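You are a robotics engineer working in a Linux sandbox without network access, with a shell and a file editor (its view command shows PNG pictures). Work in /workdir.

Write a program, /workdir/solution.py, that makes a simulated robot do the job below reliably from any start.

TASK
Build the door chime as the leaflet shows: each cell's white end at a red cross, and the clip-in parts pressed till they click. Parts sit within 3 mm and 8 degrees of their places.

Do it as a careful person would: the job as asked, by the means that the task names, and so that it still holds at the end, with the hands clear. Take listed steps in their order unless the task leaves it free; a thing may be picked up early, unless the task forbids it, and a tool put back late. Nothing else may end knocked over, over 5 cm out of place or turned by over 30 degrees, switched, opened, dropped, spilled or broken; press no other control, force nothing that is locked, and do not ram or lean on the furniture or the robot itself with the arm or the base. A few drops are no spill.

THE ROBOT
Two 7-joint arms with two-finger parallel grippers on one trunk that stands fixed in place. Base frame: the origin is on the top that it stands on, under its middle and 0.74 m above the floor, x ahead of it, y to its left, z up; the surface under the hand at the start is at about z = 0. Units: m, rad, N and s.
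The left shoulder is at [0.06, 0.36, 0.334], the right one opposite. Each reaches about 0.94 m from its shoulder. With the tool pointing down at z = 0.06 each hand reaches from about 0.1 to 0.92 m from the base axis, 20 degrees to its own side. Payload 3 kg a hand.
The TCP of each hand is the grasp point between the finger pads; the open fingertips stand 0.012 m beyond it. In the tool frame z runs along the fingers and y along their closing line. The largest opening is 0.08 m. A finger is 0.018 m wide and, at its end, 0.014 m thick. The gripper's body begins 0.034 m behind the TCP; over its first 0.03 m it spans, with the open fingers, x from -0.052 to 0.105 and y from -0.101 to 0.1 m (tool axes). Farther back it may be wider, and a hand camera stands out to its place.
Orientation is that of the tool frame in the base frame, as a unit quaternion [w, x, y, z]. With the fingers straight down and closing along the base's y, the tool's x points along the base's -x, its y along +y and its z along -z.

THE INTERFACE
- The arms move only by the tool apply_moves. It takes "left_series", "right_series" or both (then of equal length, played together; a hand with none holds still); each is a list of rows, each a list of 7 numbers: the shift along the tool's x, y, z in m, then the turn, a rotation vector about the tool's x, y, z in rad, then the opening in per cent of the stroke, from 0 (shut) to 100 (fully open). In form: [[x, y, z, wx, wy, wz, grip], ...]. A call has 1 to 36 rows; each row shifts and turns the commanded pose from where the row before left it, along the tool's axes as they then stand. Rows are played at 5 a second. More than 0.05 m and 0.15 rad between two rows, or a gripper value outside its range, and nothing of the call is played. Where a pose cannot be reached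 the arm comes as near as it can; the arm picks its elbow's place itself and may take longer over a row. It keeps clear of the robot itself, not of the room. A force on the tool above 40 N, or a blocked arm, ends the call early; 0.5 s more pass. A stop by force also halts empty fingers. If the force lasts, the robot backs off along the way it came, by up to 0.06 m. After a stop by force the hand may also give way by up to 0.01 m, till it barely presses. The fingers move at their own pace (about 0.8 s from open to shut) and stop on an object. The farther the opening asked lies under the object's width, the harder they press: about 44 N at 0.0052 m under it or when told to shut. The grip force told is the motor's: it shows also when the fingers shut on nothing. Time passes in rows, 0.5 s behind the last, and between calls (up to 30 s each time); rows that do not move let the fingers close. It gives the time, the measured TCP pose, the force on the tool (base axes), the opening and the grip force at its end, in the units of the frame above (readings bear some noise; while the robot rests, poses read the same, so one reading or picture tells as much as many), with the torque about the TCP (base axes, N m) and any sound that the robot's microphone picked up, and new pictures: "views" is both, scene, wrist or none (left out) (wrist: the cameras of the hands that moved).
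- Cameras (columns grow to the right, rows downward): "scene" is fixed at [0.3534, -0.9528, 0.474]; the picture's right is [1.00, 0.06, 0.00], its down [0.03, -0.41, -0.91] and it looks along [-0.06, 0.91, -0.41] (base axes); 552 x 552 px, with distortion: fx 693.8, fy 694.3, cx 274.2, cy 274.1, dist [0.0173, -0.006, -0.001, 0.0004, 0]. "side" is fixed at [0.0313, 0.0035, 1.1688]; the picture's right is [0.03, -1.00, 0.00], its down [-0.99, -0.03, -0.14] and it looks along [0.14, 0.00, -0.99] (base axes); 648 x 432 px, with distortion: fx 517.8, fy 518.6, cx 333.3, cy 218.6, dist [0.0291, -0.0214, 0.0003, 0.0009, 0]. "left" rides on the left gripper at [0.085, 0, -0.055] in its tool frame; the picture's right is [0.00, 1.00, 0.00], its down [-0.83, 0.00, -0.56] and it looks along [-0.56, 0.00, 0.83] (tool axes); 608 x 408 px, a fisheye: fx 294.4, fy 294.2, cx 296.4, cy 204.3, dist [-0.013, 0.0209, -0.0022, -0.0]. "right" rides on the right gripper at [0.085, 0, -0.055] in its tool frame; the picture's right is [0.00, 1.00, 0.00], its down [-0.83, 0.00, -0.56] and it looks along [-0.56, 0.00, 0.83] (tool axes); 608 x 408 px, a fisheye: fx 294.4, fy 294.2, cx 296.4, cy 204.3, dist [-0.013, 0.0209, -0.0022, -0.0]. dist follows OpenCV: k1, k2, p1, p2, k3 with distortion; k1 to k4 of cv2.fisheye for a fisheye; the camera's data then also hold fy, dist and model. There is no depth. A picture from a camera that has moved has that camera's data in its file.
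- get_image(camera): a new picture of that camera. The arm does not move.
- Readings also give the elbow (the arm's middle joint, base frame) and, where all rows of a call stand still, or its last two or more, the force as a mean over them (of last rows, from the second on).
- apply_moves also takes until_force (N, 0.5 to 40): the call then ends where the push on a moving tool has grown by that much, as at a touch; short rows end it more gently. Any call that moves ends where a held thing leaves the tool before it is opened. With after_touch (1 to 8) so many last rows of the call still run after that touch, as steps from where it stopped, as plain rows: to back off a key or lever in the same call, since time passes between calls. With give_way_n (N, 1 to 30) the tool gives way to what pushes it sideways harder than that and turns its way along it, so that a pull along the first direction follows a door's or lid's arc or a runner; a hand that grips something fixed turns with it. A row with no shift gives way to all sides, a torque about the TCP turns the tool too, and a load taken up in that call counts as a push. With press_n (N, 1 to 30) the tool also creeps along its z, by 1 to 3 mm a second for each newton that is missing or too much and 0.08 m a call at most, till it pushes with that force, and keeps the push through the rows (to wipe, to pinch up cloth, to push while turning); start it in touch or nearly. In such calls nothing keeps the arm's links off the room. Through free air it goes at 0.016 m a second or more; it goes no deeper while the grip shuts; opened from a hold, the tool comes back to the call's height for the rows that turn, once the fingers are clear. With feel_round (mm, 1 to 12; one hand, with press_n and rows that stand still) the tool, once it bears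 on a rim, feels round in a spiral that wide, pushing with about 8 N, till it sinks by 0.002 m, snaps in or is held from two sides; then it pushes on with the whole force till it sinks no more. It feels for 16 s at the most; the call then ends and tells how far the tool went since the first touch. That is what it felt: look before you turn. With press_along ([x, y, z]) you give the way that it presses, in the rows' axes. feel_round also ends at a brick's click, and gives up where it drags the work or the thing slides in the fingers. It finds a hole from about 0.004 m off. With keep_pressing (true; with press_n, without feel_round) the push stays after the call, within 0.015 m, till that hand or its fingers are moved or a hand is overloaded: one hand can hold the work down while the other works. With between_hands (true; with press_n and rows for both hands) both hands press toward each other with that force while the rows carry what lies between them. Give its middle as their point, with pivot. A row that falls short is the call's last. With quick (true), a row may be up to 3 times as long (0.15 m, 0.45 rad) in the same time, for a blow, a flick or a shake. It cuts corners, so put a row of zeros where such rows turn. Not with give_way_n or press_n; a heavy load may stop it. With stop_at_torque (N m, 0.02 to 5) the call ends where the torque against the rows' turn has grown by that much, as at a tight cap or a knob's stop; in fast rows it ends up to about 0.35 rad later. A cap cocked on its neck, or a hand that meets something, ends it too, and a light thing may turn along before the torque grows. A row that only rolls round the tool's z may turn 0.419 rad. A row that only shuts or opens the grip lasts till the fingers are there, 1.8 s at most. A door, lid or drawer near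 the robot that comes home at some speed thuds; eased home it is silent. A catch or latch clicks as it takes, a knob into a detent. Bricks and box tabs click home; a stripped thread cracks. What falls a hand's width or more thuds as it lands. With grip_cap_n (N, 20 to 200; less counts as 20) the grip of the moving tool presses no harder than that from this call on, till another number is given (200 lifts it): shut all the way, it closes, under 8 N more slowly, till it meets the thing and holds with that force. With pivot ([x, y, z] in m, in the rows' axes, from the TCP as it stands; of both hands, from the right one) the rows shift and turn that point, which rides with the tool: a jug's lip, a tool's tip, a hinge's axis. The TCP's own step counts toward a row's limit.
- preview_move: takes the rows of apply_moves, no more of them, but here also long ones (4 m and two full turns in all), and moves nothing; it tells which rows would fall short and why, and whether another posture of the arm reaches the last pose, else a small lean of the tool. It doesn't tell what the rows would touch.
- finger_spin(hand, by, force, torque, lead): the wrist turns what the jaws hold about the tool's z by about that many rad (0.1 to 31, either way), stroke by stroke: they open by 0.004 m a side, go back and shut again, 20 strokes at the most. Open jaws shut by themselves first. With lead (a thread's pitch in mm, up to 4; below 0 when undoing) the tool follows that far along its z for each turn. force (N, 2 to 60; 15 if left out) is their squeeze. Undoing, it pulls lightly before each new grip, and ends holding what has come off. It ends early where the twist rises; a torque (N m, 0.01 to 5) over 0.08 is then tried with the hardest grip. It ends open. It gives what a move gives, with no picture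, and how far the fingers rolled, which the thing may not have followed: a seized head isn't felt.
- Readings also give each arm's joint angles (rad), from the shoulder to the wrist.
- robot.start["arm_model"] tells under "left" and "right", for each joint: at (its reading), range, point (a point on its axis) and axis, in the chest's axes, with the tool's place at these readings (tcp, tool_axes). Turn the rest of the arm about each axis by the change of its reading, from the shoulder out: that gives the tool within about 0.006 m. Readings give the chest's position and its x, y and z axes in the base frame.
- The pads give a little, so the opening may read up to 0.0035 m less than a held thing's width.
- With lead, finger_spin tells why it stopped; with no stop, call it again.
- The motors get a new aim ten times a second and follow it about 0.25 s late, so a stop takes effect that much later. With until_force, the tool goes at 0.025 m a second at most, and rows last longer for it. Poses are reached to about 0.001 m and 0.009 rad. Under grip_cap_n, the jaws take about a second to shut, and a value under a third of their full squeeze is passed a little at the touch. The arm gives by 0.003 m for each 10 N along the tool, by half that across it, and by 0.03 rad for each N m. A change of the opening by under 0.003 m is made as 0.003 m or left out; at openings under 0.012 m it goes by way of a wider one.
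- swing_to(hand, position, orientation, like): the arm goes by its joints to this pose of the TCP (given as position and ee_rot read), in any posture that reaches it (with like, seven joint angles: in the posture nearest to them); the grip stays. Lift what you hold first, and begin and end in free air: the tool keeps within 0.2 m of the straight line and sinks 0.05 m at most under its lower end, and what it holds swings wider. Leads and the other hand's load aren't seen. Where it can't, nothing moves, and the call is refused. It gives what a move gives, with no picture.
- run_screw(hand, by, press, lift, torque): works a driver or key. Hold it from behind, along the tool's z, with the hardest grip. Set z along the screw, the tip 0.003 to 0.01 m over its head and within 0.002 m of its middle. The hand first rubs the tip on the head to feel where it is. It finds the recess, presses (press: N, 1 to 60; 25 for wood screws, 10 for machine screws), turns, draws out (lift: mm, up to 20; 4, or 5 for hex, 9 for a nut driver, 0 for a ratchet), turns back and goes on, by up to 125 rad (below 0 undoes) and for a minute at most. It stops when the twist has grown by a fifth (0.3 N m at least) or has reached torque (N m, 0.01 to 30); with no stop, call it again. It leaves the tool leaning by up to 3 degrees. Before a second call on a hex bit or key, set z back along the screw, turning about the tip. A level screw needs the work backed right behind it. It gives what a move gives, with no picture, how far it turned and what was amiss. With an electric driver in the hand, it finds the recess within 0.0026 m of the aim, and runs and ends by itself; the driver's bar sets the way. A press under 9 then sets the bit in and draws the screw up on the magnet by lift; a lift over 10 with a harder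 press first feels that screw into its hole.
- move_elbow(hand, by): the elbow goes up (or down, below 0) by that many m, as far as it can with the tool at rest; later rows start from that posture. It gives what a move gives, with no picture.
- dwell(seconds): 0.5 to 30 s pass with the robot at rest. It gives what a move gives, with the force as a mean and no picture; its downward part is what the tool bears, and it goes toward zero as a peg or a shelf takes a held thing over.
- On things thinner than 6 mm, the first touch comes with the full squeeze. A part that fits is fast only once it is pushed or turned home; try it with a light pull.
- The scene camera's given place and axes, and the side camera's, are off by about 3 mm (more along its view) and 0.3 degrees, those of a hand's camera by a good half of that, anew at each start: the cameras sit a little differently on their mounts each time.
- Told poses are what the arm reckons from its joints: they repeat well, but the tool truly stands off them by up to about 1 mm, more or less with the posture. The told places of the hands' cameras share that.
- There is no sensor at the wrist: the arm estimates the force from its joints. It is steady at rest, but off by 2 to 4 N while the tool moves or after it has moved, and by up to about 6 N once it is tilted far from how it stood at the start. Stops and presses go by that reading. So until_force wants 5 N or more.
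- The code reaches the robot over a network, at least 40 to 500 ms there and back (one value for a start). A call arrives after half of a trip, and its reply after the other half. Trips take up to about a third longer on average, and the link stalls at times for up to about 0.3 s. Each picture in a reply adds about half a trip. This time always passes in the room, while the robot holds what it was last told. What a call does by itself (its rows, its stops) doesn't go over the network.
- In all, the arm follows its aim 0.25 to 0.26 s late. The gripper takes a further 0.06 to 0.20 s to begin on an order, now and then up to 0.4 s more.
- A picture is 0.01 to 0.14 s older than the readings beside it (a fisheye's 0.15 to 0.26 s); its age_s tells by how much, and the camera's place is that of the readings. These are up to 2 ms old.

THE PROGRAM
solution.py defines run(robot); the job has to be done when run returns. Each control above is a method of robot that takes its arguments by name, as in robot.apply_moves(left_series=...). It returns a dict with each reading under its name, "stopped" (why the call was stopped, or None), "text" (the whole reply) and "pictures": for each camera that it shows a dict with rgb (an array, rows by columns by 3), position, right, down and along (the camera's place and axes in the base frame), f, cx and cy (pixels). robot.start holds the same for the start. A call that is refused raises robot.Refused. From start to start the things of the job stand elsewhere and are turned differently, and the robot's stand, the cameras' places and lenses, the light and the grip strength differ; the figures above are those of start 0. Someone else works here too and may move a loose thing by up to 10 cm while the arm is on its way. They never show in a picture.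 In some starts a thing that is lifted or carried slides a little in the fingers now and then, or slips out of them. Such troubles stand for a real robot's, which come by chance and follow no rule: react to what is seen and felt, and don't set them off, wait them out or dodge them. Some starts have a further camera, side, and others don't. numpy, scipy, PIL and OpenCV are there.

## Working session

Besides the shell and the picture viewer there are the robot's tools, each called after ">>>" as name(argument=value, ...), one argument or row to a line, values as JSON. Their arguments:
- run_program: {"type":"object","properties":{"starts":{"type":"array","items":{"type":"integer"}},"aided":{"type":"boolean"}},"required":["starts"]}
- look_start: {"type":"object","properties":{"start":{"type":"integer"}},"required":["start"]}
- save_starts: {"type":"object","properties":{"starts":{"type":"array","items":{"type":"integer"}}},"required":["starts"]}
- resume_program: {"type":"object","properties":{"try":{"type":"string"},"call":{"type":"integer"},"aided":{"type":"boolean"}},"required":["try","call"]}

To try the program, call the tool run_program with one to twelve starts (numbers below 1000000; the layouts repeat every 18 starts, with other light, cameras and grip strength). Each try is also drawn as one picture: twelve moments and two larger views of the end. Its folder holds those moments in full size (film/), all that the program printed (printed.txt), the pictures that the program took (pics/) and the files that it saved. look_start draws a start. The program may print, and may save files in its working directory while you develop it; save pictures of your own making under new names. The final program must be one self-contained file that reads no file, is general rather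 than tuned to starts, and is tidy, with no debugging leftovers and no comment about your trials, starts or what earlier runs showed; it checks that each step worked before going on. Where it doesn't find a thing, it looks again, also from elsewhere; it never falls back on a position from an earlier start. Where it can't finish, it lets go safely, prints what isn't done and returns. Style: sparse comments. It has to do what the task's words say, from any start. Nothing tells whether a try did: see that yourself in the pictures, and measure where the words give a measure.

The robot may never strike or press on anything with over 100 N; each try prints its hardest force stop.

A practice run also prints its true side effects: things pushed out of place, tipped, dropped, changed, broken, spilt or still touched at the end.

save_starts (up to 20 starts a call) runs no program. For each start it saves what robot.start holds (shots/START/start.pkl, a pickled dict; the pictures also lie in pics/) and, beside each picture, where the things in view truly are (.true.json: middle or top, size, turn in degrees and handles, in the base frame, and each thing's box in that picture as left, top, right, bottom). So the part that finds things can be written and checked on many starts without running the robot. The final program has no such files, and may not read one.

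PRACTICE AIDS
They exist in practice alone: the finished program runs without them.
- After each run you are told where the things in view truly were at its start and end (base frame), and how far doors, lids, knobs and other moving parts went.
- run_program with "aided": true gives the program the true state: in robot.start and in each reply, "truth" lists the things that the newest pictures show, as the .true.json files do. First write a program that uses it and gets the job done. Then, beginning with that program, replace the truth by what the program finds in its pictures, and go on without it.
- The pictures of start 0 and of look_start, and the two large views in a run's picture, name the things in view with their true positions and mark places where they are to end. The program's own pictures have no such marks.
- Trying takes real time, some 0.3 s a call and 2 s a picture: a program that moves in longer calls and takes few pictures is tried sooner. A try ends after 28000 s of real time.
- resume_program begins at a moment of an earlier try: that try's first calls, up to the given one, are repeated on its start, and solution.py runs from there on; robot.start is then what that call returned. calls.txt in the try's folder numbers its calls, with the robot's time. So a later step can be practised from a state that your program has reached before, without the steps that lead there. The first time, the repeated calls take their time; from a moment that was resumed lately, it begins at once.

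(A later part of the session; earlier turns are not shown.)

```bash
cd /workdir && W=200 ./lg.sh runs/022_start70/log.txt | grep -v "^ *[0-9.]* *\. swing" | awk '/move long tone/{f=1} f' | sed 's/; the commanded pose is now the measured one//' | cut -c1-150 | head -70
```

```text
 966.5 move long tone bar right (398.2 254.7 19.0 mm) (0 0 1) -> (243.9 -29.9 18.0 mm) (0 0 1) True
 977.2 locate [1.5 1.0 0.0 mm | 0.0 0.0 0.2 deg] 0.971   [v118] r
 981.3 at part [-0.2 -0.9 0.4 mm | -0.3 -0.0 0.1 deg]
 982.4 width -0.0005
 985.7    stop: stopped in row 8 (right hand): the held thing left the tool | F [0.4, -0.3, 1.8] z 91.1 w 0.0
 985.7     ! travel raised the right arm stopped: stopped in row 8 (right hand): the held thing left the tool
 985.7 PRINT the right arm stopped: stopped in row 8 (right hand): the held thing left the tool; trying again
1001.6 fallen 0.979 False <0.971> (357.1 206.2 25.0 mm) 2.48e-15   [v119] l
1008.1 fallen 0.895 False <0.263 0.743> (358.8 207.7 22.1 mm) -1.63   [v121] l
1008.1 move long tone bar left (359.0 207.4 9.1 mm) (0 0 1) -> (470.0 480.0 0.0 mm) (0 0 1) False
1013.2 locate [-68.9 104.2 -3.5 mm | -0.0 0.0 1.2 deg] 0.715   [v122] l
1013.2 PRINT the long tone bar is not where it was; trying again
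1040.5 fallen 0.877 False <0.745 0.792> (363.9 200.7 28.9 mm) 2.42   [v125] l
1040.5 move long tone bar left (363.6 201.2 15.9 mm) (0 0 1) -> (243.9 -29.9 18.0 mm) (0 0 1) True
1048.8 locate [1.7 -4.0 -0.2 mm | 0.0 -0.0 0.2 deg] 0.938   [v126] l
1052.8 at part [-0.2 -0.0 0.1 mm | 0.2 0.4 0.3 deg]
1053.9 width -0.0005
1055.2    stop: stopped in row 3 (left hand): the held thing left the tool | F [-0.4, 1.1, -1.0] z 81.0 w 0.0
1055.2 PRINT the left arm stopped: stopped in row 3 (left hand): the held thing left the tool; trying again
1065.4 fallen 0.986 False <0.988> (360.0 203.9 25.0 mm) -1.24e-15   [v127] l
1071.3 fallen 0.933 False <0.214 0.764> (360.3 204.4 23.6 mm) -0.97   [v129] l
1071.3 move long tone bar right (360.4 204.2 10.6 mm) (0 0 1) -> (470.0 -500.0 0.0 mm) (0 0 1) False
1082.5 locate [-68.4 104.6 -2.1 mm | 0.0 0.0 0.0 deg] 0.716   [v130] r
1082.5 PRINT the long tone bar is not where it was; trying again
1111.0 fallen 0.628 False <0.0783 0.675> (358.3 206.2 15.0 mm) 3.88   [v133] l
1111.0 PRINT the long tone bar is not where it was; trying again
1115.5 fallen 0.707 False <0.806> (355.5 211.1 25.0 mm) 0   [v134] l
1122.0 fallen 0.985 False <0.181 0.989> (358.2 205.2 22.2 mm) 0.838   [v136] l
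1122.0 move long tone bar right (358.1 205.3 9.2 mm) (0 0 1) -> (470.0 -500.0 0.0 mm) (0 0 1) False
1137.8 locate [69.3 -104.0 -1.8 mm | 0.0 -0.0 0.7 deg] 0.729   [v137] r
1137.8 PRINT the long tone bar is not where it was; trying again
1160.5 fallen 0.569 True <0.0641 0.533> (267.6 43.0 26.6 mm) 25.6   [v140] l
1160.5 PRINT the long tone bar is not where it was; trying again
1170.9 fallen 0.634 False <0.327> (459.2 329.8 25.0 mm) 3.73e-15   [v141] l
1179.0 fallen 0.845 False <0.873> (370.6 187.2 25.0 mm) -2.48e-15   [v142] l
1187.1 fallen 0.976 False <0.17 0.786> (347.0 222.0 23.2 mm) 0.49   [v144] l
1187.1 move long tone bar right (347.0 222.1 10.2 mm) (0 0 1) -> (470.0 -500.0 0.0 mm) (0 0 1) False
1200.1 locate [8.6 -10.8 -0.1 mm | -0.0 -0.0 -0.0 deg] 0.828   [v145] r
1200.1 PRINT the long tone bar is not where it was; trying again
1225.0 fallen 0.894 False <0.271 0.708> (359.3 207.0 21.6 mm) -1.35   [v148] l
1225.0 move long tone bar right (359.5 206.8 8.6 mm) (0 0 1) -> (470.0 -500.0 0.0 mm) (0 0 1) False
1237.4 locate [67.2 -105.4 2.9 mm | -0.0 0.0 1.0 deg] 0.702   [v149] r
1237.4 PRINT the long tone bar is not where it was; trying again
1237.4 PRINT Stopped, as the long tone bar is not where it was. Not fitted: long tone bar, short tone bar.
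```

```bash
cd /workdir && for s in 56 54; do echo == $s; W=200 ./lg.sh runs/022_start$s/log.txt | grep -v "^ *[0-9.]* *\. swing" | awk '/inspect short res/{f=1} /inspect bar mount/{f=0} f' | sed 's/; the commanded pose is now the measured one//' | cut -c1-150 | head -70; done
```

```text
== 56
 588.9 inspect short resonator <short resonator (0 1 0) 0.904 0.316 0.117 False>   [v063] r
 588.9 move short resonator right (145.2 243.1 10.1 mm) (0 1 0) -> (198.5 154.7 10.1 mm) (0 1 0) False
 593.0 locate [0.7 0.1 0.0 mm | -0.0 0.0 0.1 deg] 0.894   [v064] r
 596.2 at part [-0.5 -0.1 -0.4 mm | 0.0 -0.1 -0.2 deg]
 597.8 width 0.0052
 599.6 PRINT the fingers did not get the short resonator; trying again
 622.6 inspect short resonator <short resonator (0 1 0) 0.857 0.209 0.0955 False>   [v066] r
 622.6 move short resonator right (147.1 244.2 10.1 mm) (0 1 0) -> (410.0 -637.0 10.1 mm) (0 1 0) False
 630.7 locate [0.5 -1.2 0.0 mm | 0.0 0.0 0.5 deg] 0.831   [v067] r
 633.8 at part [-0.7 -0.2 0.5 mm | 0.0 -0.2 0.1 deg]
 635.5 width 0.0056
 637.3 PRINT the fingers did not get the short resonator; trying again
 654.9 inspect short resonator <short resonator (0 1 0) 0.781 0.285 0.108 False>   [v069] r
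 667.0 move short resonator left (145.5 244.5 10.1 mm) (0 1 0) -> (498.5 365.3 10.1 mm) (0 1 0) False
 674.9 locate [2.3 -1.2 0.0 mm | 0.0 0.0 0.0 deg] 0.93   [v070] l
 678.0 at part [0.2 0.2 0.3 mm | 0.1 0.0 0.1 deg]
 679.7 width 0.0053
 681.4 PRINT the fingers did not get the short resonator; trying again
 705.4 inspect short resonator <short resonator (0 1 0) 0.99 0.199 0.0978 False>   [v072] r
 705.4 move short resonator right (149.2 243.4 10.1 mm) (0 1 0) -> (198.5 154.7 10.1 mm) (0 1 0) False
 710.4 locate [-0.6 2.0 0.0 mm | 0.0 0.0 -0.1 deg] 0.676   [v073] r
 713.8 at part [-0.3 0.9 -0.8 mm | 0.3 0.1 0.1 deg]
 715.4 width 0.0051
 717.1 PRINT the fingers did not get the short resonator; trying again
 736.2 inspect short resonator <short resonator (0 1 0) 0.837 0.324 0.112 False>   [v075] r
 745.5 move short resonator left (149.4 246.2 10.1 mm) (0 1 0) -> (498.5 365.3 10.1 mm) (0 1 0) False
 755.3 locate [1.1 -1.1 0.0 mm | 0.0 0.0 0.2 deg] 0.981   [v076] l
 758.6 at part [0.2 0.3 -0.3 mm | 0.1 0.3 -0.1 deg]
 760.4 width 0.0053
 762.2 PRINT the fingers did not get the short resonator; trying again
 787.8 inspect short resonator <short resonator (0 1 0) 0.888 0.211 0.111 False>   [v078] r
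 787.8 move short resonator right (151.0 246.3 10.1 mm) (0 1 0) -> (181.5 125.3 10.1 mm) (0 1 0) False
 793.5 locate [1.3 0.2 0.0 mm | 0.0 0.0 0.4 deg] 0.836   [v079] r
 796.6 at part [0.3 0.4 -0.2 mm | 0.0 -0.1 0.0 deg]
 798.5 width -0.0005
 805.5 put [-0.5 -0.3 0.1 mm | 0.2 0.2 -0.2 deg]   [v080] r
 807.3 move short resonator right (189.5 139.8 10.1 mm) (0 1 0) -> (190.0 140.0 0.0 mm) (0 0 1) False
 814.5 locate [-5.4 1.2 0.0 mm | -0.0 0.0 -0.4 deg] 0.309   [v081] r
 814.5 PRINT the short resonator is not where it was; trying again
 829.2 inspect short resonator <short resonator (0 1 0) 0.854 0.3 0.125 False>   [v083] r
 829.2 move short resonator right (182.3 144.0 10.1 mm) (0 1 0) -> (181.5 154.7 31.0 mm) (-1 -0 -0) False
 833.1 locate [0.0 -0.0 0.0 mm | 0.0 -0.0 -0.5 deg] 0.759   [v084] r
 836.4 at part [0.1 0.1 -0.5 mm | 0.3 0.0 0.2 deg]
 838.2 width -0.0009
 848.4 put [0.3 0.5 1.3 mm | -0.1 0.1 0.5 deg]   [v085] r
 850.6 move short resonator right (190.3 140.4 31.0 mm) (-1 -0 -0) -> (190.0 140.0 -0.0 mm) (0 0 1) False
 853.7 locate [0.3 1.2 0.0 mm | -0.0 0.0 -2.0 deg] 0.714   [v086] r
 856.8 at part [0.3 -0.1 1.1 mm | -0.0 0.1 0.2 deg]
 858.0 width 0.0002
 865.9 put [0.6 0.5 0.6 mm | -0.2 -0.1 0.0 deg]   [v087] r
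 868.1 move short resonator right (190.6 140.5 17.0 mm) (0 0 1) -> (373.6 -133.3 7.0 mm) (0 0 1) True
 873.0 locate [0.5 -0.0 0.0 mm | -0.0 0.0 -0.1 deg] 1   [v088] r
 876.1 at part [-0.2 0.2 0.7 mm | 0.1 0.1 0.2 deg]
 877.5 width 0   [v089] r
 877.5 hold [-1.2 0.1 -0.0 mm | -0.0 -0.0 0.0 deg] 0.528
 881.7 hold [0.0 0.0 -0.0 mm | 0.0 0.0 0.0 deg] 0.515   [v090] r
 881.7 plate [-0.0 0.7 0.9 mm | 0.0 0.0 -0.0 deg] 0.691
 886.9    touch r14 F [-1.4, 0.0, 2.1] z 37.6 w 20.0
 886.9 push 15 [0.2 1.0 3.8 mm | 0.1 0.3 -0.0 deg] False
 889.5 plate [0.1 0.1 1.0 mm | 0.0 -0.0 0.1 deg] 0.695   [v091] r
 895.5    touch r15 F [0.1, -0.2, 3.4] z 55.1 w 0.0
 895.5 push 15 [0.1 0.4 1.8 mm | -0.1 -0.1 -0.1 deg] False
 897.9    touch r8 heard: snap | F [0.0, 0.0, 2.0] z 54.0 w 0.0
 897.9 push 26 [0.1 -0.2 0.7 mm | -0.1 -0.1 -0.1 deg] True
== 54
 539.8 inspect short resonator <short resonator (0 1 0) 0.949 0.256 0.154 False>   [v065] r
 539.8     . toward  cpu 3.81 True
 552.0 move short resonator right (114.6 238.8 10.1 mm) (0 1 0) -> (498.5 -434.7 10.1 mm) (0 1 0) False
 561.3 locate [-2.1 1.2 0.0 mm | 0.0 0.0 1.2 deg] 0.632   [v066] r
 564.3 at part [0.0 -0.0 0.1 mm | 0.0 -0.1 -0.1 deg]
 566.1 width 0.005
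 567.7 PRINT the fingers did not get the short resonator; trying again
 594.2 inspect short resonator <short resonator (0 1 0) 0.96 0.253 0.128 False>   [v068] r
 606.6 move short resonator right (112.5 239.0 10.1 mm) (0 1 0) -> (507.0 -420.0 10.1 mm) (0 1 0) False
 617.5 locate [-0.3 -2.2 0.0 mm | 0.0 -0.0 -0.5 deg] 0.88   [v069] r
 620.5 at part [-0.3 0.6 0.5 mm | 0.2 -0.2 0.0 deg]
 621.7 width -0.0009
 639.5    touch r6 F [0.7, -1.4, 0.5] z 62.5 w 33.1   [v070] r
 639.5 put [0.4 0.2 35.9 mm | -0.0 -0.0 0.0 deg]
 639.5 PRINT the short resonator met something on its way down; trying again
 641.6     ! swing_clear raised no way for the right arm
 641.6     noway goals 0 [-1.04, 0.28, 0.7, -2.46, 0.58, 2.36, -2.39] (490.6 -429.9 113.0 mm)
 641.6     ! travel raised no way for the right arm
 646.3    touch r6 F [1.1, -0.3, 0.5] z 61.5 w 33.1   [v071] r
 646.3 put [-0.7 -0.0 34.9 mm | -0.0 -0.0 0.0 deg]
 650.7    touch r6 F [2.4, 0.7, 1.0] z 59.3 w 33.1   [v072] r
 657.0 inspect short resonator <short resonator (0 1 0) 0.792 0.376 0.159 False>   [v074] r
 657.0 move short resonator right (493.8 -296.6 10.1 mm) (0 1 0) -> (475.3 -411.5 31.0 mm) (1 0 0) False
 660.3 locate [-0.4 -0.5 0.0 mm | 0.0 0.0 -0.3 deg] 0.86   [v075] r
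 663.3 at part [-0.2 0.2 0.3 mm | -0.0 0.2 0.2 deg]
 664.3 width -0.0009
 674.0    touch r11 F [3.5, -2.0, 1.9] z 36.8 w 33.1   [v076] r
 674.0 put [0.3 -0.3 0.8 mm | 0.1 -0.1 -0.0 deg]
 675.6 move short resonator right (490.3 -420.3 31.0 mm) (1 0 0) -> (490.0 -420.0 0.0 mm) (0 0 1) False
 681.8 locate [-0.2 -0.5 0.0 mm | 0.0 -0.0 1.2 deg] 0.813   [v077] r
 684.8 at part [0.1 0.0 0.9 mm | 0.1 -0.2 -0.2 deg]
 686.1 width 0.0003
 693.4 put [-0.1 -0.4 0.3 mm | -0.1 -0.4 -0.2 deg]   [v078] r
 695.1 move short resonator right (489.9 -420.4 17.0 mm) (0 0 1) -> (322.1 18.5 7.0 mm) (0 0 1) True
 697.3 locate [-0.4 0.2 0.0 mm | 0.0 -0.0 0.4 deg] 1   [v079] r
 700.2 at part [-0.4 0.2 -0.1 mm | -0.1 -0.1 -0.3 deg]
 701.7 width 0   [v080] r
 701.7 hold [-0.3 0.6 -0.0 mm | -0.0 0.0 0.3 deg] 0.915
 707.1 hold [-0.0 -0.1 -0.0 mm | 0.0 -0.0 -0.3 deg] 0.924   [v081] r
 707.1 plate [0.9 0.3 0.6 mm | -0.0 0.0 -0.1 deg] 0.685
 712.9    touch r16 F [-0.7, -2.2, 2.6] z 34.3 w 20.0
 712.9 push 15 [-0.4 0.5 1.3 mm | -0.0 0.1 0.2 deg] False
 715.3    touch r8 heard: snap | F [1.3, -1.6, 3.1] z 33.2 w 20.0
 715.3 push 26 [-0.3 0.1 0.2 mm | 0.1 0.0 -0.2 deg] True
```

```bash
cd /workdir && export OMP_NUM_THREADS=1 && python show.py 022_start70 120 121 122 124 125 135 && cp v/a.png v/b.png && python show.py 022_start54 69 70 71 72 73 74
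```

```text
(no output)
```

View /workdir/v/b.png

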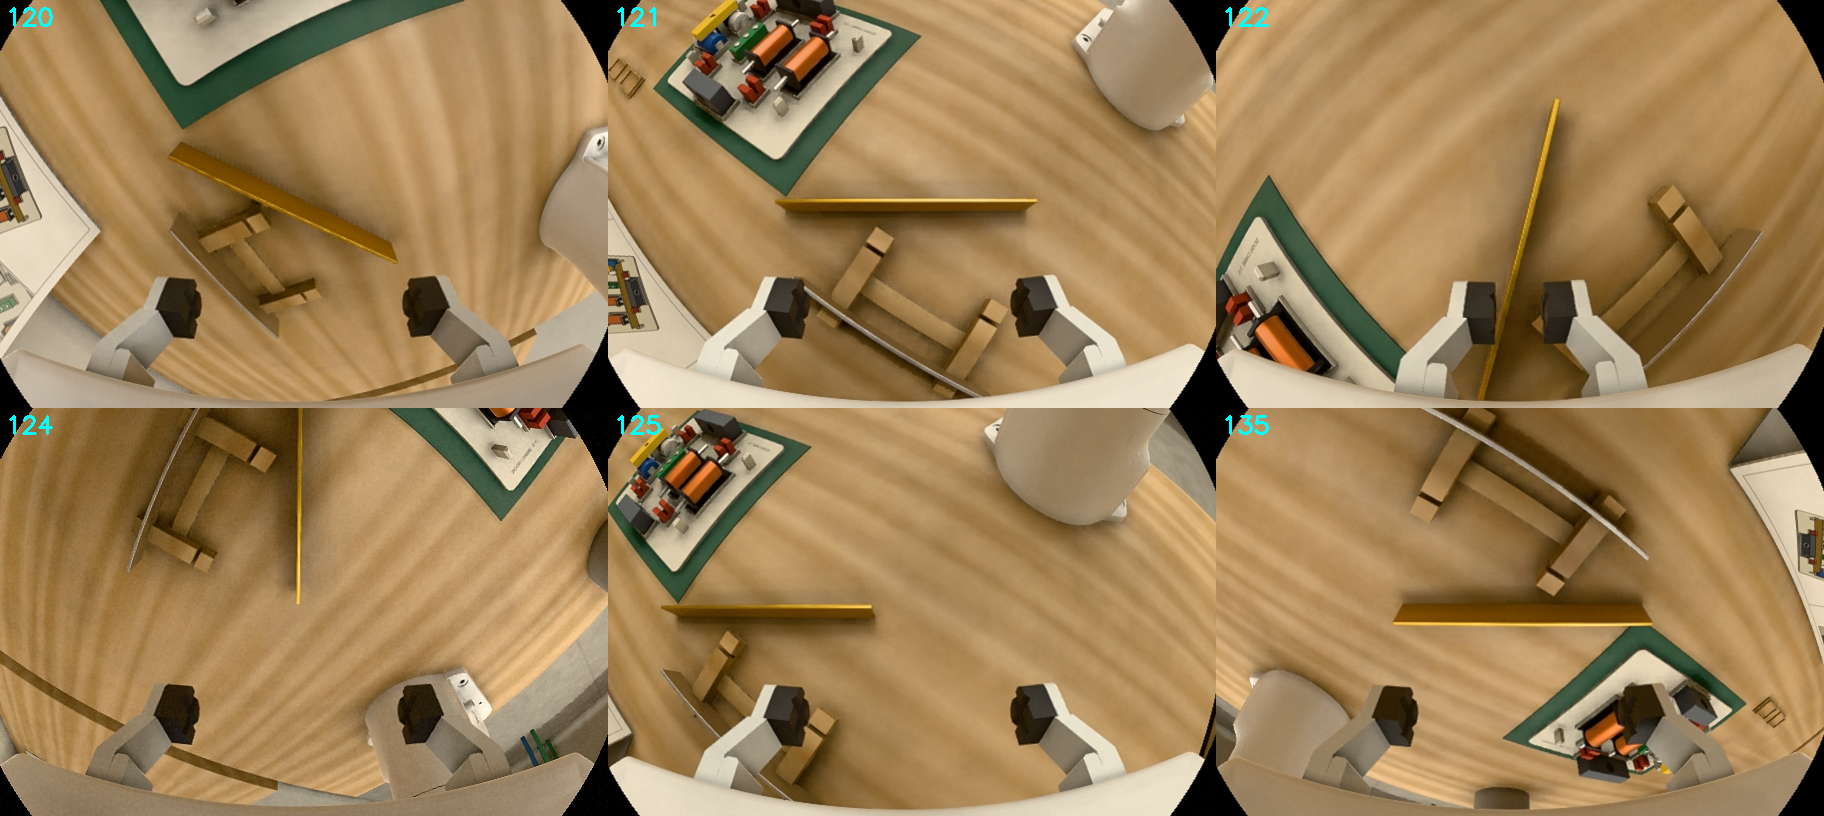

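View /workdir/v/a.png

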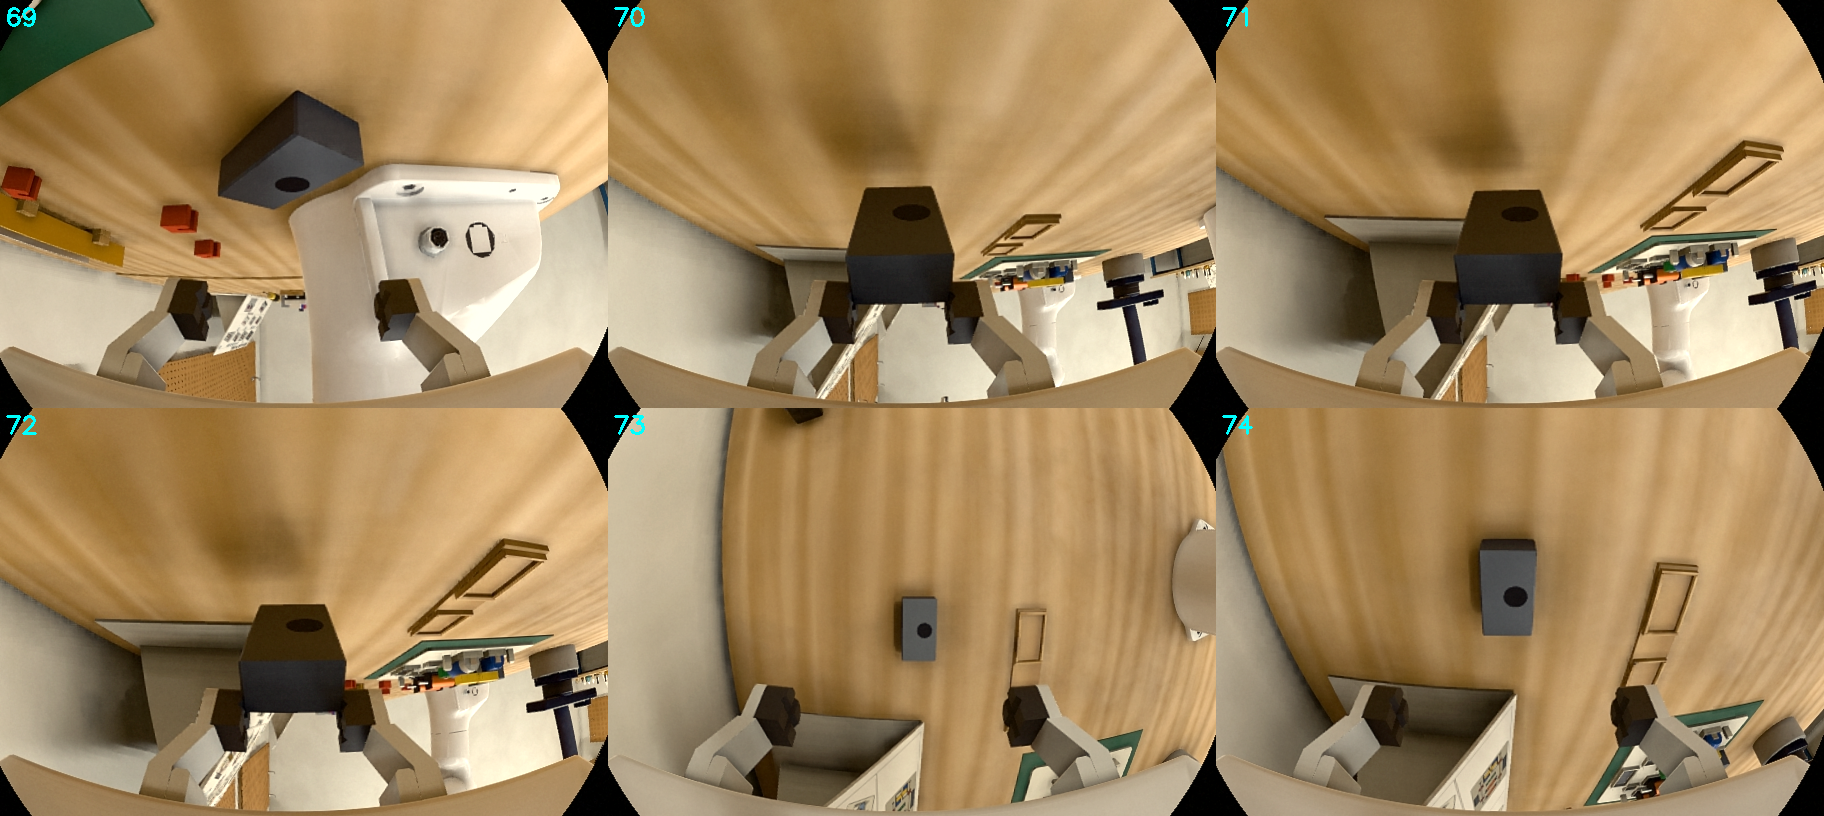

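```bash
cd /workdir && export OMP_NUM_THREADS=1 && cat > x.py <<'E'
from dev import *
top=frame((0.359,0.205,0.026),yawed(-57*DEG))
ims=[]
for n in (119,120,121,122,124,125,128,129,132,133,135,136,143,144,147):
    v=loadv(f'runs/022_start70/v{n:03d}.pkl')
    ch=Chart(top,0.125,0.5*MM)
    vals,sh=gather([v],[v.image],ch.points,[])
    im=vals[0][:,250-50:250+51]; ok=sh[0][:,250]&(np.abs(ch.offsets[:,0,0])<0.09)
    prof=im[ok].mean(0); cam=apply(inverse(top),v.pose[:3,3])
    print(n,'angle %.0f'%np.degrees(np.arctan2(cam[1],cam[2])),' '.join('%4.0f'%x for x in (prof@GLINTS[LONG_BAR])[30:71:2]))
    print('         G   ',' '.join('%4.0f'%x for x in (prof@(0,1,-1.2))[30:71:2]))
    ims.append(np.ascontiguousarray(im.transpose(1,0,2)))
save('v/a.png',grid(ims,3))
E
python x.py
```

```text
119 angle -11    9   10   12   18   36   57   74   88   97   98   98   86   63   41   31   28   27   27   26   25   24
         G      29   29   29   33   41   51   60   69   80   89   89   75   55   40   34   33   33   33   33   33   33
120 angle -32   86   88   90   91   92   92   92   92  102  101  101   83   53   33   27   26   27   27   27   27   27
         G      64   66   67   68   69   69   69   68   80   90   87   71   50   38   34   34   34   35   35   35   35
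121 angle 16   -2   -2   -2   -2   -2   -2   -1   11   36   37   56   81   69   69   68   66   62   53   41   33   30
         G      28   28   28   27   27   27   27   34   53   74   81   73   50   50   49   49   46   40   32   28   28
122 angle -3    7    7    8    8   10   11   13   17   40   78  102  100   73   41   34   35   34   34   34   33   32
         G      25   25   25   25   26   26   26   28   41   70   92   87   60   34   31   32   32   33   33   33   33
124 angle 1    4    5    6    7    8    9   10   10   11   21   53   82   95   85   56   36   30   31   31   31   30
         G      28   28   28   28   28   28   28   28   28   33   55   87   98   78   46   33   30   31   31   31   31
125 angle 17    8    9    9   10   10   11   10   17   39   73   97   96   77   69   66   63   61   55   48   41   37
         G      32   32   32   32   32   32   32   36   51   74   88   80   58   51   49   48   46   43   39   34   33
128 angle -36   87   88   89   89   90   90   90   92   96   98   93   79   54   36   30   29   29   29   29   29   29
         G      65   66   67   67   67   67   67   69   76   85   81   66   50   40   36   36   36   36   36   36   37
129 angle 17   -2   -2   -2   -3   -2   -3   -1   12   35   57   83   99   81   69   67   66   63   56   45   37   32
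         G      27   27   26   26   26   26   27   35   55   81   96   88   60   50   49   48   46   42   36   31   29
132 angle 28   -6   -5   -5   -4   -4   -4   -4    1   15   34   46   57   79   82   72   73   72   71   69   68   66
         G      27   27   27   27   27   27   27   29   38   55   75   86   82   64   51   52   52   51   50   49   47
133 angle -0    9   10   11   11   12   13   13   25   60   92   96   72   45   33   32   33   32   31   30   28   27
         G      29   29   28   28   28   28   27   33   60   88   85   60   38   32   32   32   33   33   33   33   32
135 angle 37   -7   -7   -7   -7   -7   -7   -6   -1   18   47   63   69   87   86   77   78   79   79   79   78   76
         G      28   28   27   27   27   27   27   30   43   66   88   95   85   67   56   57   57   58   57   57   55
136 angle -9   11   11   12   15   26   48   68   86   99  105  107   84   51   31   26   26   26   26   25   24   23
         G      29   28   28   29   34   45   57   69   85  102   99   74   47   34   32   32   32   33   33   33   33
143 angle 36   -7   -7   -7   -6   -6   -6   -5    5   31   60   70   84   88   80   80   81   82   82   81   80   78
         G      28   28   28   28   28   28   28   34   51   77   95   94   76   60   58   59   60   60   60   59   57
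144 angle -17   24   31   48   69   80   84   86   90   99  107  110   92   59   34   26   24   25   24   23   22   22
         G      32   35   44   56   62   64   66   69   79   94   96   79   54   38   33   33   33   33   33   33   34
147 angle -32   86   88   90   91   92   92   92   95  101  100   98   73   45   29   26   26   26   26   26   26   26
         G      65   66   68   68   69   69   69   72   84   91   84   64   45   36   34   34   34   35   35   35   35
```

View /workdir/v/a.png

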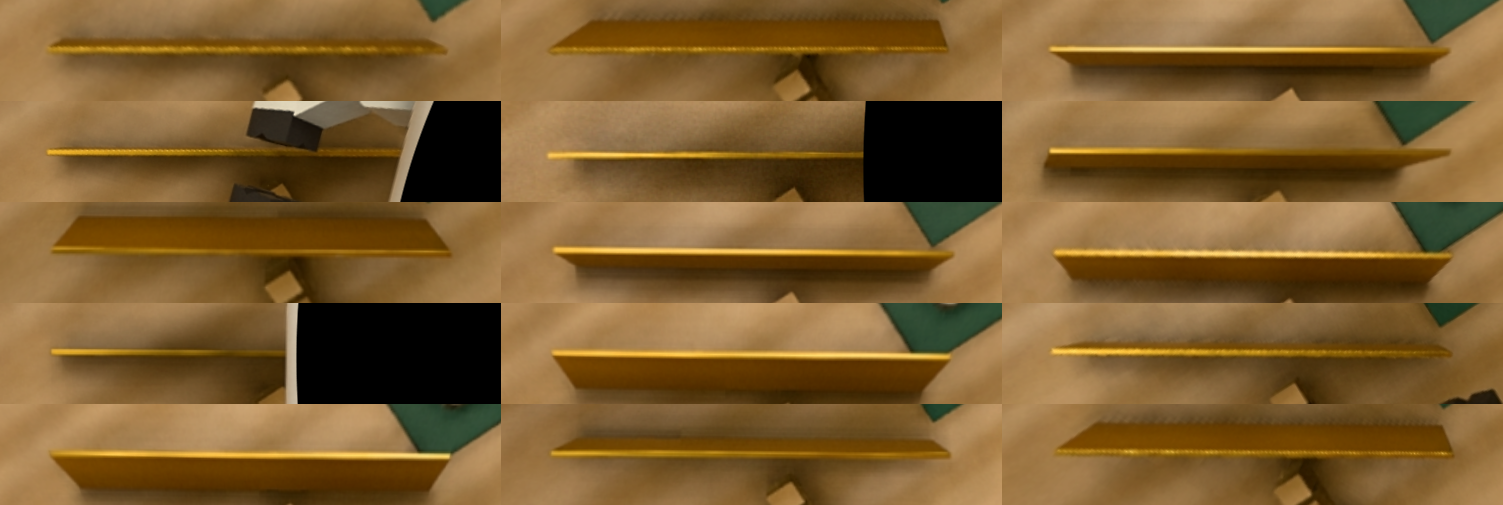

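```bash
cd /workdir && export OMP_NUM_THREADS=1 && python - <<'E'
from ed import sub
sub('c_xchart.py',"cv2.blur(values, size[::-1].tolist())","cv2.blur(values, size[::-1].tolist(), borderType=cv2.BORDER_CONSTANT)")
E
cat > x.py <<'E'
from dev import *
import glob,sys
S.note=lambda *a: None
MIX={'old':(0.5,0.5,-1.8),'g1.2':(0,1.3,-1.55),'g-':(-0.25,1.6,-1.5)}
for d in sorted(glob.glob('runs/022_start*'))[int(sys.argv[1])::2]:
    fs=sorted(glob.glob(d+'/v*.pkl')); later=loadv(fs[16]); 
    vs=[loadv(f) for f in fs[:8]]; mounts={}
    for f in fs[14:60]:
        v=loadv(f); mounts[v.d['side']]=v.mount
    for v in vs: v.mount=mounts.get(v.d['side'],v.mount)
    true=[p for n,p in later.d['loose'] if n=='long tone bar'][0]; plate=later.d['plate']
    chart=table_chart(RACK_FLOOR+0.026); out=[]
    b=Bench.__new__(Bench); b.plate=plate; b.leaflet=later.d['leaflet']
    allowed=(b.clearances(chart.points)>0.02)&(np.linalg.norm(chart.points-plate[:3,3],axis=-1)<0.65)
    away=np.linalg.norm((chart.points-true[:3,3])*[1,0.15,0],axis=-1)>0.03
    for name,m in MIX.items():
        S.GLINTS[LONG_BAR]=m
        s,top=find_bar(vs,LONG_BAR,chart,np.arange(0,180,1.5),[(LEAFLET,b.leaflet)],allowed)
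        s2,_=find_bar(vs,LONG_BAR,chart,np.arange(0,180,3),[(LEAFLET,b.leaflet)],allowed&away)
        out.append('%s %.2f/%.2f %s'%(name,s,s2,((top[:2,3]-true[:2,3])/MM).round()))
    print(d[-7:],' | '.join(out),flush=True)
E
(timeout 570 python x.py 0 > /tmp/o0.txt 2>&1 &  timeout 570 python x.py 1 > /tmp/o1.txt 2>&1; wait); cat /tmp/o0.txt /tmp/o1.txt
```

```text
start54 old 0.94/0.50 [0. 0.] | g1.2 0.96/0.11 [-2.  0.] | g- 0.95/0.05 [-2.  0.]
start56 old 0.92/0.40 [0. 0.] | g1.2 0.88/0.03 [0. 2.] | g- 0.86/0.04 [0. 2.]
start59 old 0.96/0.39 [0. 0.] | g1.2 0.92/0.05 [0. 0.] | g- 0.89/0.01 [0. 0.]
start62 old 0.92/0.50 [0. 0.] | g1.2 0.91/0.13 [0. 0.] | g- 0.90/0.07 [0. 0.]
start66 old 0.90/0.47 [ 0. -2.] | g1.2 0.83/0.13 [0. 0.] | g- 0.80/0.04 [2. 2.]
start70 old 0.95/0.48 [0. 0.] | g1.2 0.94/0.09 [0. 0.] | g- 0.92/0.07 [0. 0.]
start55 old 0.95/0.45 [0. 0.] | g1.2 0.93/0.13 [2. 2.] | g- 0.91/0.10 [2. 2.]
start57 old 0.94/0.57 [0. 0.] | g1.2 0.89/0.16 [0. 0.] | g- 0.86/0.07 [0. 0.]
start61 old 0.94/0.51 [0. 0.] | g1.2 0.90/0.14 [0. 2.] | g- 0.88/0.05 [0. 2.]
start65 old 0.94/0.64 [0. 0.] | g1.2 0.88/0.30 [0. 0.] | g- 0.86/0.21 [2. 2.]
start68 old 0.94/0.45 [0. 0.] | g1.2 0.88/0.16 [0. 0.] | g- 0.85/0.14 [0. 0.]
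start71 old 0.94/0.44 [0. 0.] | g1.2 0.86/0.06 [2. 0.] | g- 0.84/0.03 [2. 0.]
```

```bash
cd /workdir && export OMP_NUM_THREADS=1 && cat > x.py <<'E'
from fb2 import *
import glob,sys,re
N=[]
S.note=lambda *a: N.append(a)
MIX={'g1.2':(0,1.3,-1.55),'g-':(-0.25,1.6,-1.5)}
name=list(MIX)[int(sys.argv[1])]; S.GLINTS[LONG_BAR]=MIX[name]; print(name)
cases=[('021_start%d'%s,ns[-2:],c,yaw) for s,ns,kind,c,yaw,tilt in CASES if kind is LONG_BAR]
cases+=[('022_start70',p,(359,205,13),-57) for p in ((120,121),(124,125),(128,129),(132,133),(135,136),(143,144),(147,148),(119,),(134,),(142,))]
for d,ns,c,yaw in cases:
    c=np.array(c)*MM; vs=[loadv(f'runs/{d}/v{n:03d}.pkl') for n in ns]; sc=scene(vs[0],LONG_BAR)
    f=S.find_fallen_bar(vs,LONG_BAR,c+(0.03,-0.03,0),sc)
    print(d,ns,'%.2f'%N[-1][1],np.round(N[-1][3],2),f and rep(LONG_BAR,f[0],c,yaw),flush=True)
for n in (122,126,130,137,145,149):
    v=loadv(f'runs/022_start70/v{n:03d}.pkl'); p=Part(LONG_BAR,frame((0.3595,0.2055,0),yawed(-57*DEG)))
    b=Scout.__new__(Scout); b.scene=lambda part: scene(v,LONG_BAR); b.locate(v,p); print(n,mm(N[-1][1]),round(N[-1][2],2))
for d in sorted(glob.glob('runs/022_start*')):
    L=open(d+'/log.txt').read()
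    m=re.search(r'move long tone bar.*\n(?:.*\n)*?.*\[v(\d+)\].*\n.*locate (.*)',L)
    if not m: continue
    v=loadv(d+'/v%s.pkl'%m[1]); p=Part(LONG_BAR,[p for n,p in v.d['loose'] if n=='long tone bar'][0])
    b=Scout.__new__(Scout); b.scene=lambda part: scene(v,LONG_BAR); b.locate(v,p); print(d[-7:],mm(N[-1][1]),round(N[-1][2],2),'was',m[2])
E
(timeout 570 python x.py 0 > /tmp/o0.txt 2>&1 &  timeout 570 python x.py 1 > /tmp/o1.txt 2>&1; wait); cat /tmp/o0.txt /tmp/o1.txt | cut -c1-150
```

```text
g1.2
Traceback (most recent call last):
  File "/workdir/x.py", line 7, in <module>
    cases=[('021_start%d'%s,ns[-2:],c,yaw) for s,ns,kind,c,yaw,tilt in CASES if kind is LONG_BAR]
            ~~~~~~~~~~~~~^~
TypeError: %d format: a real number is required, not str
g-
Traceback (most recent call last):
  File "/workdir/x.py", line 7, in <module>
    cases=[('021_start%d'%s,ns[-2:],c,yaw) for s,ns,kind,c,yaw,tilt in CASES if kind is LONG_BAR]
            ~~~~~~~~~~~~~^~
TypeError: %d format: a real number is required, not str
```

```bash
cd /workdir && export OMP_NUM_THREADS=1 && sed -i "s/'021_start%d'%s/'021_start%s'%s/" x.py && (timeout 570 python x.py 0 > /tmp/o0.txt 2>&1 &  timeout 570 python x.py 1 > /tmp/o1.txt 2>&1; wait); cat /tmp/o0.txt /tmp/o1.txt | cut -c1-150
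```

```text
g1.2
021_start1 [17, 18] 0.98 [0.96 0.99] [ 0.  -1.2 -7. ] yaw 0.0 pitch 0.0 roll 0 z -1..25
021_start7 [18, 19] 0.95 [0.96 1.  ] [-0.  -2.  -0.5] yaw 0.2 pitch 0.0 roll 0 z -0..26
021_start10 [17, 18] 0.99 [0.59 0.99] [-0.4  1.1 -3. ] yaw -1.1 pitch -6.7 roll 0 z -3..46
021_start16 [69, 70] 0.76 [0.55 0.82] [ 0.7 -0.6 -1.2] yaw -0.3 pitch 0.3 roll 88 z 13..18
022_start70 (120, 121) 0.92 [0.73 0.79] [-0.9  1.5 -1. ] yaw -0.1 pitch 0.3 roll 0 z -1..25
022_start70 (124, 125) 0.91 [0.76 0.91] [0.4 2.4 3.8] yaw -0.0 pitch 0.8 roll 0 z 2..31
022_start70 (128, 129) 0.98 [0.66 0.98] [-0.1  0.3 -1. ] yaw 0.5 pitch 0.0 roll 0 z -1..25
022_start70 (132, 133) 0.85 [0.92 0.47] [-0.7  0.3 -2.9] yaw 0.2 pitch -0.0 roll 0 z -3..23
022_start70 (135, 136) 0.98 [0.96 0.99] [-1.1  0.3 -2.1] yaw 0.3 pitch 0.3 roll 0 z -3..24
022_start70 (143, 144) 0.97 [0.92 0.9 ] [-0.8  0.5 -1. ] yaw 0.3 pitch 0.2 roll 0 z -1..25
022_start70 (147, 148) 0.95 [0.77 0.94] [ 0.3 -0.6 -1.5] yaw 0.2 pitch -0.0 roll 0 z -2..24
022_start70 (119,) 0.97 [0.97] [-2.1  1.4 -1. ] yaw -0.0 pitch -0.0 roll 0 z -1..25
022_start70 (134,) 0.66 [0.79] [-3.5  5.3 -1. ] yaw 0.2 pitch 0.0 roll 0 z -1..25
022_start70 (142,) 0.82 [0.86] [ 10.9 -16.9  -1. ] yaw 0.5 pitch 0.0 roll 0 z -1..25
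122 [ -1.3   2.4   0.0 |   0.0   0.0   0.7] 0.53
126 [ -0.3   0.1   0.0 |   0.0   0.0   0.0] 1.0
130 [  0.2   0.1   0.0 |   0.0   0.0   0.7] 0.55
137 [ -1.5  -1.9   0.0 |   0.0   0.0   0.7] 0.58
145 [ -1.7   2.2   0.0 |   0.0   0.0   0.0] 0.78
149 [ -0.6  -1.9   0.0 |   0.0   0.0   0.7] 0.58
start54 [  1.0  -1.8   0.0 |   0.0   0.0  -0.2] 0.99 was [1.0 -1.3 0.0 mm | 0.0 0.0 -0.2 deg] 0.991
start55 [ -0.0  -1.2   0.0 |   0.0   0.0  -0.2] 0.94 was [0.2 -0.8 0.0 mm | 0.0 0.0 -0.2 deg] 0.966
start56 [ -1.7  -1.3   0.0 |   0.0   0.0   0.0] 0.99 was [-1.7 -1.3 0.0 mm | 0.0 0.0 0.0 deg] 0.989
start57 [  0.5  -0.5   0.0 |   0.0   0.0  -0.2] 0.97 was [0.5 -0.5 0.0 mm | 0.0 0.0 -0.2 deg] 0.98
start61 [  0.2  -0.8   0.0 |   0.0   0.0  -0.5] 0.97 was [0.5 -0.8 0.0 mm | 0.0 0.0 -0.5 deg] 0.977
start62 [  0.2  -2.0   0.0 |   0.0   0.0   0.0] 0.99 was [0.5 -2.0 0.0 mm | 0.0 0.0 0.0 deg] 0.989
start65 [ -0.7   1.3   0.0 |   0.0   0.0  -0.2] 0.96 was [-0.7 1.8 0.0 mm | 0.0 0.0 -0.2 deg] 0.969
start66 [  0.7  -2.0   0.0 |   0.0   0.0   0.0] 0.98 was [0.7 -2.3 0.0 mm | 0.0 0.0 0.0 deg] 0.982
start68 [ -0.8  -2.2   0.0 |   0.0   0.0  -0.5] 0.96 was [-0.5 -2.2 0.0 mm | 0.0 0.0 -0.5 deg] 0.974
start70 [  1.2   0.7   0.0 |   0.0   0.0   0.0] 0.97 was [1.5 1.0 0.0 mm | 0.0 0.0 0.2 deg] 0.971
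start71 [  0.7  -1.7   0.0 |   0.0   0.0   0.0] 0.98 was [1.0 -1.7 0.0 mm | 0.0 0.0 0.0 deg] 0.982
g-
021_start1 [17, 18] 0.97 [0.95 0.99] [ 0. -1. -7.] yaw 0.0 pitch 0.0 roll 0 z -1..25
021_start7 [18, 19] 0.95 [0.95 0.99] [-0.  -1.5 -1. ] yaw 0.2 pitch -0.0 roll 0 z -1..25
021_start10 [17, 18] 0.99 [0.58 0.99] [-0.5  0.3 -1.1] yaw -1.1 pitch -6.6 roll 0 z -1..47
021_start16 [69, 70] 0.75 [0.5  0.81] [ 0.7 -0.6 -1.2] yaw -0.3 pitch 0.3 roll 88 z 13..18
022_start70 (120, 121) 0.92 [0.77 0.91] [-1.1  1.2 -0.5] yaw 0.2 pitch 0.3 roll 0 z -1..26
022_start70 (124, 125) 0.89 [0.74 0.93] [1.  1.3 3.7] yaw -0.3 pitch 1.6 roll 0 z 1..32
022_start70 (128, 129) 0.98 [0.72 0.99] [-0.  -0.5 -0.5] yaw 0.5 pitch 0.0 roll 0 z -1..25
022_start70 (132, 133) 0.92 [0.97 0.47] [-0.7  0.3 -2.9] yaw 0.2 pitch -0.0 roll 0 z -3..23
022_start70 (135, 136) 0.97 [0.98 0.99] [-1.3  0.6 -2.1] yaw 0.3 pitch 0.3 roll 0 z -3..24
022_start70 (143, 144) 0.96 [0.97 0.91] [-0.7  0.3 -1. ] yaw 0.3 pitch 0.2 roll 0 z -1..25
022_start70 (147, 148) 0.96 [0.82 0.97] [ 0.3 -0.6 -1.5] yaw 0.2 pitch -0.0 roll 0 z -2..24
022_start70 (119,) 0.96 [0.96] [-2.1  1.4 -1. ] yaw 0.2 pitch 0.0 roll 0 z -1..25
022_start70 (134,) 0.61 [0.75] [-2.9  4.5 -1. ] yaw 0.2 pitch 0.0 roll 0 z -1..25
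022_start70 (142,) 0.81 [0.85] [ 10.9 -16.9  -1. ] yaw 0.5 pitch 0.0 roll 0 z -1..25
122 [ -1.3   2.4   0.0 |   0.0   0.0   0.7] 0.53
126 [ -0.3   0.1   0.0 |   0.0   0.0   0.0] 1.0
130 [  0.2   0.1   0.0 |   0.0   0.0   0.7] 0.54
137 [ -1.5  -1.9   0.0 |   0.0   0.0   0.7] 0.57
145 [ -1.7   2.2   0.0 |   0.0   0.0   0.0] 0.77
149 [ -0.6  -1.9   0.0 |   0.0   0.0   0.7] 0.58
start54 [  0.7  -1.5   0.0 |   0.0   0.0  -0.5] 0.98 was [1.0 -1.3 0.0 mm | 0.0 0.0 -0.2 deg] 0.991
start55 [ -0.0  -1.2   0.0 |   0.0   0.0  -0.2] 0.93 was [0.2 -0.8 0.0 mm | 0.0 0.0 -0.2 deg] 0.966
start56 [ -2.0  -1.0   0.0 |   0.0   0.0   0.0] 0.99 was [-1.7 -1.3 0.0 mm | 0.0 0.0 0.0 deg] 0.989
start57 [  0.2  -0.5   0.0 |   0.0   0.0  -0.2] 0.97 was [0.5 -0.5 0.0 mm | 0.0 0.0 -0.2 deg] 0.98
start61 [  0.2  -0.8   0.0 |   0.0   0.0  -0.5] 0.96 was [0.5 -0.8 0.0 mm | 0.0 0.0 -0.5 deg] 0.977
start62 [  0.2  -2.0   0.0 |   0.0   0.0   0.0] 0.98 was [0.5 -2.0 0.0 mm | 0.0 0.0 0.0 deg] 0.989
start65 [ -1.0   1.0   0.0 |   0.0   0.0  -0.2] 0.95 was [-0.7 1.8 0.0 mm | 0.0 0.0 -0.2 deg] 0.969
start66 [  0.7  -2.0   0.0 |   0.0   0.0   0.0] 0.97 was [0.7 -2.3 0.0 mm | 0.0 0.0 0.0 deg] 0.982
start68 [ -0.7  -2.2   0.0 |   0.0   0.0  -0.2] 0.95 was [-0.5 -2.2 0.0 mm | 0.0 0.0 -0.5 deg] 0.974
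start70 [  1.2   0.5   0.0 |   0.0   0.0   0.0] 0.96 was [1.5 1.0 0.0 mm | 0.0 0.0 0.2 deg] 0.971
start71 [  0.7  -1.5   0.0 |   0.0   0.0   0.0] 0.97 was [1.0 -1.7 0.0 mm | 0.0 0.0 0.0 deg] 0.982
```

```bash
cd /workdir && export OMP_NUM_THREADS=1 && python - <<'E'
from ed import sub
sub('c_xchart.py',"LONG_BAR: (0.5, 0.5, -1.8)","LONG_BAR: (-0.1, 1.4, -1.5)")
sub('c_xchart.py',"""    if flat and top[2, 3] + abs(top[2, 0]) * kind.body[0] < 8 * MM:
        pose, sigma = kind.resting(EY, np.arctan2(top[1, 0], top[0, 0]), top[:3, 3]), ON_TABLE""","""    if top[2, 3] + abs(top[2, 0]) * kind.body[0] < (8 if flat else 28.5) * MM:
        pose, sigma = kind.resting(EY if flat else EZ, np.arctan2(top[1, 0], top[0, 0]), top[:3, 3]), ON_TABLE""")
E
cat > x.py <<'E'
from dev import *
import glob,re
rows=[]
for d in sorted(glob.glob('runs/02[012]_*')+glob.glob('runs/01[789]_*')):
    try: L=open(d+'/log.txt').read().split('\n')
    except: continue
    name=None;vn=None
    for i,l in enumerate(L):
        m=re.search(r' move (.*) (left|right) \(',l)
        if m: name=m[1]
        m=re.search(r'\[v(\d+)\]',l)
        if m and 'locate' in L[i+1]: vn=m[1]
        m=re.search(r' width (\S+)',l)
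        if m and name and 'tone' not in name:
            v=loadv(f'{d}/v{vn}.pkl'); T=v.d['tcp']
            ps=[p for n,p in v.d['loose'] if n==name]
            p=min(ps,key=lambda p:np.linalg.norm(p[:2,3]-T[:2,3])); y=p[:3,:3].T@T[:3,1]; a=np.abs(y).argmax()
            up=up_axis(p); tip=np.degrees(np.arcsin(abs(y@up))); skew=np.degrees(np.arccos(abs(y[a])))
            lean=np.degrees(np.arccos(-T[2,2]))
            if skew>5: print(d[5:],name,'axis',a,'skew %.0f tip %.0f lean %.0f'%(skew,tip,lean),'dw %.1f'%(float(m[1])*1e3),[x[7:60] for x in L[i+1:i+14] if ' put ' in x or 'PRINT' in x][:1])
E
python x.py
```

```text
017_start36 long resonator axis 2 skew 15 tip 0 lean 35 dw -0.6 ['PRINT no way for the left arm; trying again']
017_start36 long resonator axis 2 skew 15 tip 0 lean 35 dw -0.9 ['put [-0.3 0.1 0.4 mm | -0.4 0.0 0.0 deg]']
017_start39 long resonator axis 2 skew 15 tip 0 lean 0 dw -0.7 ['put [0.1 0.7 0.1 mm | 0.1 -0.0 -0.3 deg]']
021_start9 long resonator axis 2 skew 15 tip 0 lean 35 dw -0.8 ['put [0.0 0.5 1.0 mm | 0.4 0.2 0.0 deg]']/workdir/x.py:19: RuntimeWarning: invalid value encountered in arccos
  lean=np.degrees(np.arccos(-T[2,2]))
Traceback (most recent call last):
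  File "/workdir/x.py", line 17, in <module>
    p=min(ps,key=lambda p:np.linalg.norm(p[:2,3]-T[:2,3])); y=p[:3,:3].T@T[:3,1]; a=np.abs(y).argmax()
ValueError: min() iterable argument is empty
```

```bash
cd /workdir && export OMP_NUM_THREADS=1 && sed -i 's/            p=min(ps/            if not ps: continue\n            p=min(ps/' x.py && python x.py 2>/dev/null
```

```text
017_start36 long resonator axis 2 skew 15 tip 0 lean 35 dw -0.6 ['PRINT no way for the left arm; trying again']
017_start36 long resonator axis 2 skew 15 tip 0 lean 35 dw -0.9 ['put [-0.3 0.1 0.4 mm | -0.4 0.0 0.0 deg]']
017_start39 long resonator axis 2 skew 15 tip 0 lean 0 dw -0.7 ['put [0.1 0.7 0.1 mm | 0.1 -0.0 -0.3 deg]']
021_start9 long resonator axis 2 skew 15 tip 0 lean 35 dw -0.8 ['put [0.0 0.5 1.0 mm | 0.4 0.2 0.0 deg]']
022_start54 long resonator axis 2 skew 15 tip 0 lean 35 dw -0.9 ['put [-0.4 -0.4 0.7 mm | 0.3 0.4 0.3 deg]']
022_start54 short resonator axis 0 skew 15 tip 0 lean 28 dw 5.0 ['PRINT the fingers did not get the short resonator; tr']
022_start54 short resonator axis 2 skew 37 tip 0 lean 35 dw -0.9 ['put [0.4 0.2 35.9 mm | -0.0 -0.0 0.0 deg]']
022_start56 short resonator axis 0 skew 15 tip 0 lean 28 dw 5.2 ['PRINT the fingers did not get the short resonator; tr']
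022_start56 short resonator axis 0 skew 15 tip 0 lean 44 dw 5.6 ['PRINT the fingers did not get the short resonator; tr']
022_start56 short resonator axis 0 skew 15 tip 0 lean 44 dw 5.3 ['PRINT the fingers did not get the short resonator; tr']
022_start56 short resonator axis 0 skew 15 tip 0 lean 35 dw 5.1 ['PRINT the fingers did not get the short resonator; tr']
022_start56 short resonator axis 0 skew 15 tip 0 lean 52 dw 5.3 ['PRINT the fingers did not get the short resonator; tr']
022_start56 short resonator axis 2 skew 15 tip 0 lean 44 dw -0.5 ['put [-0.5 -0.3 0.1 mm | 0.2 0.2 -0.2 deg]']
022_start57 bar mount axis 1 skew 30 tip 0 lean 35 dw -1.4 ['put [0.5 0.3 11.1 mm | -0.1 -0.0 0.2 deg]']
022_start61 long resonator axis 2 skew 18 tip 9 lean 44 dw 1.1 ['put [-1.1 0.2 1.9 mm | 0.1 -0.0 0.2 deg]']
022_start70 coil axis 2 skew 15 tip 0 lean 0 dw -1.6 ['put [0.4 0.8 0.0 mm | -0.1 0.0 -0.2 deg]']
022_start70 bar mount axis 2 skew 15 tip 0 lean 35 dw -1.8 ['put [-0.4 -0.4 0.2 mm | -0.2 -0.4 0.2 deg]']
```

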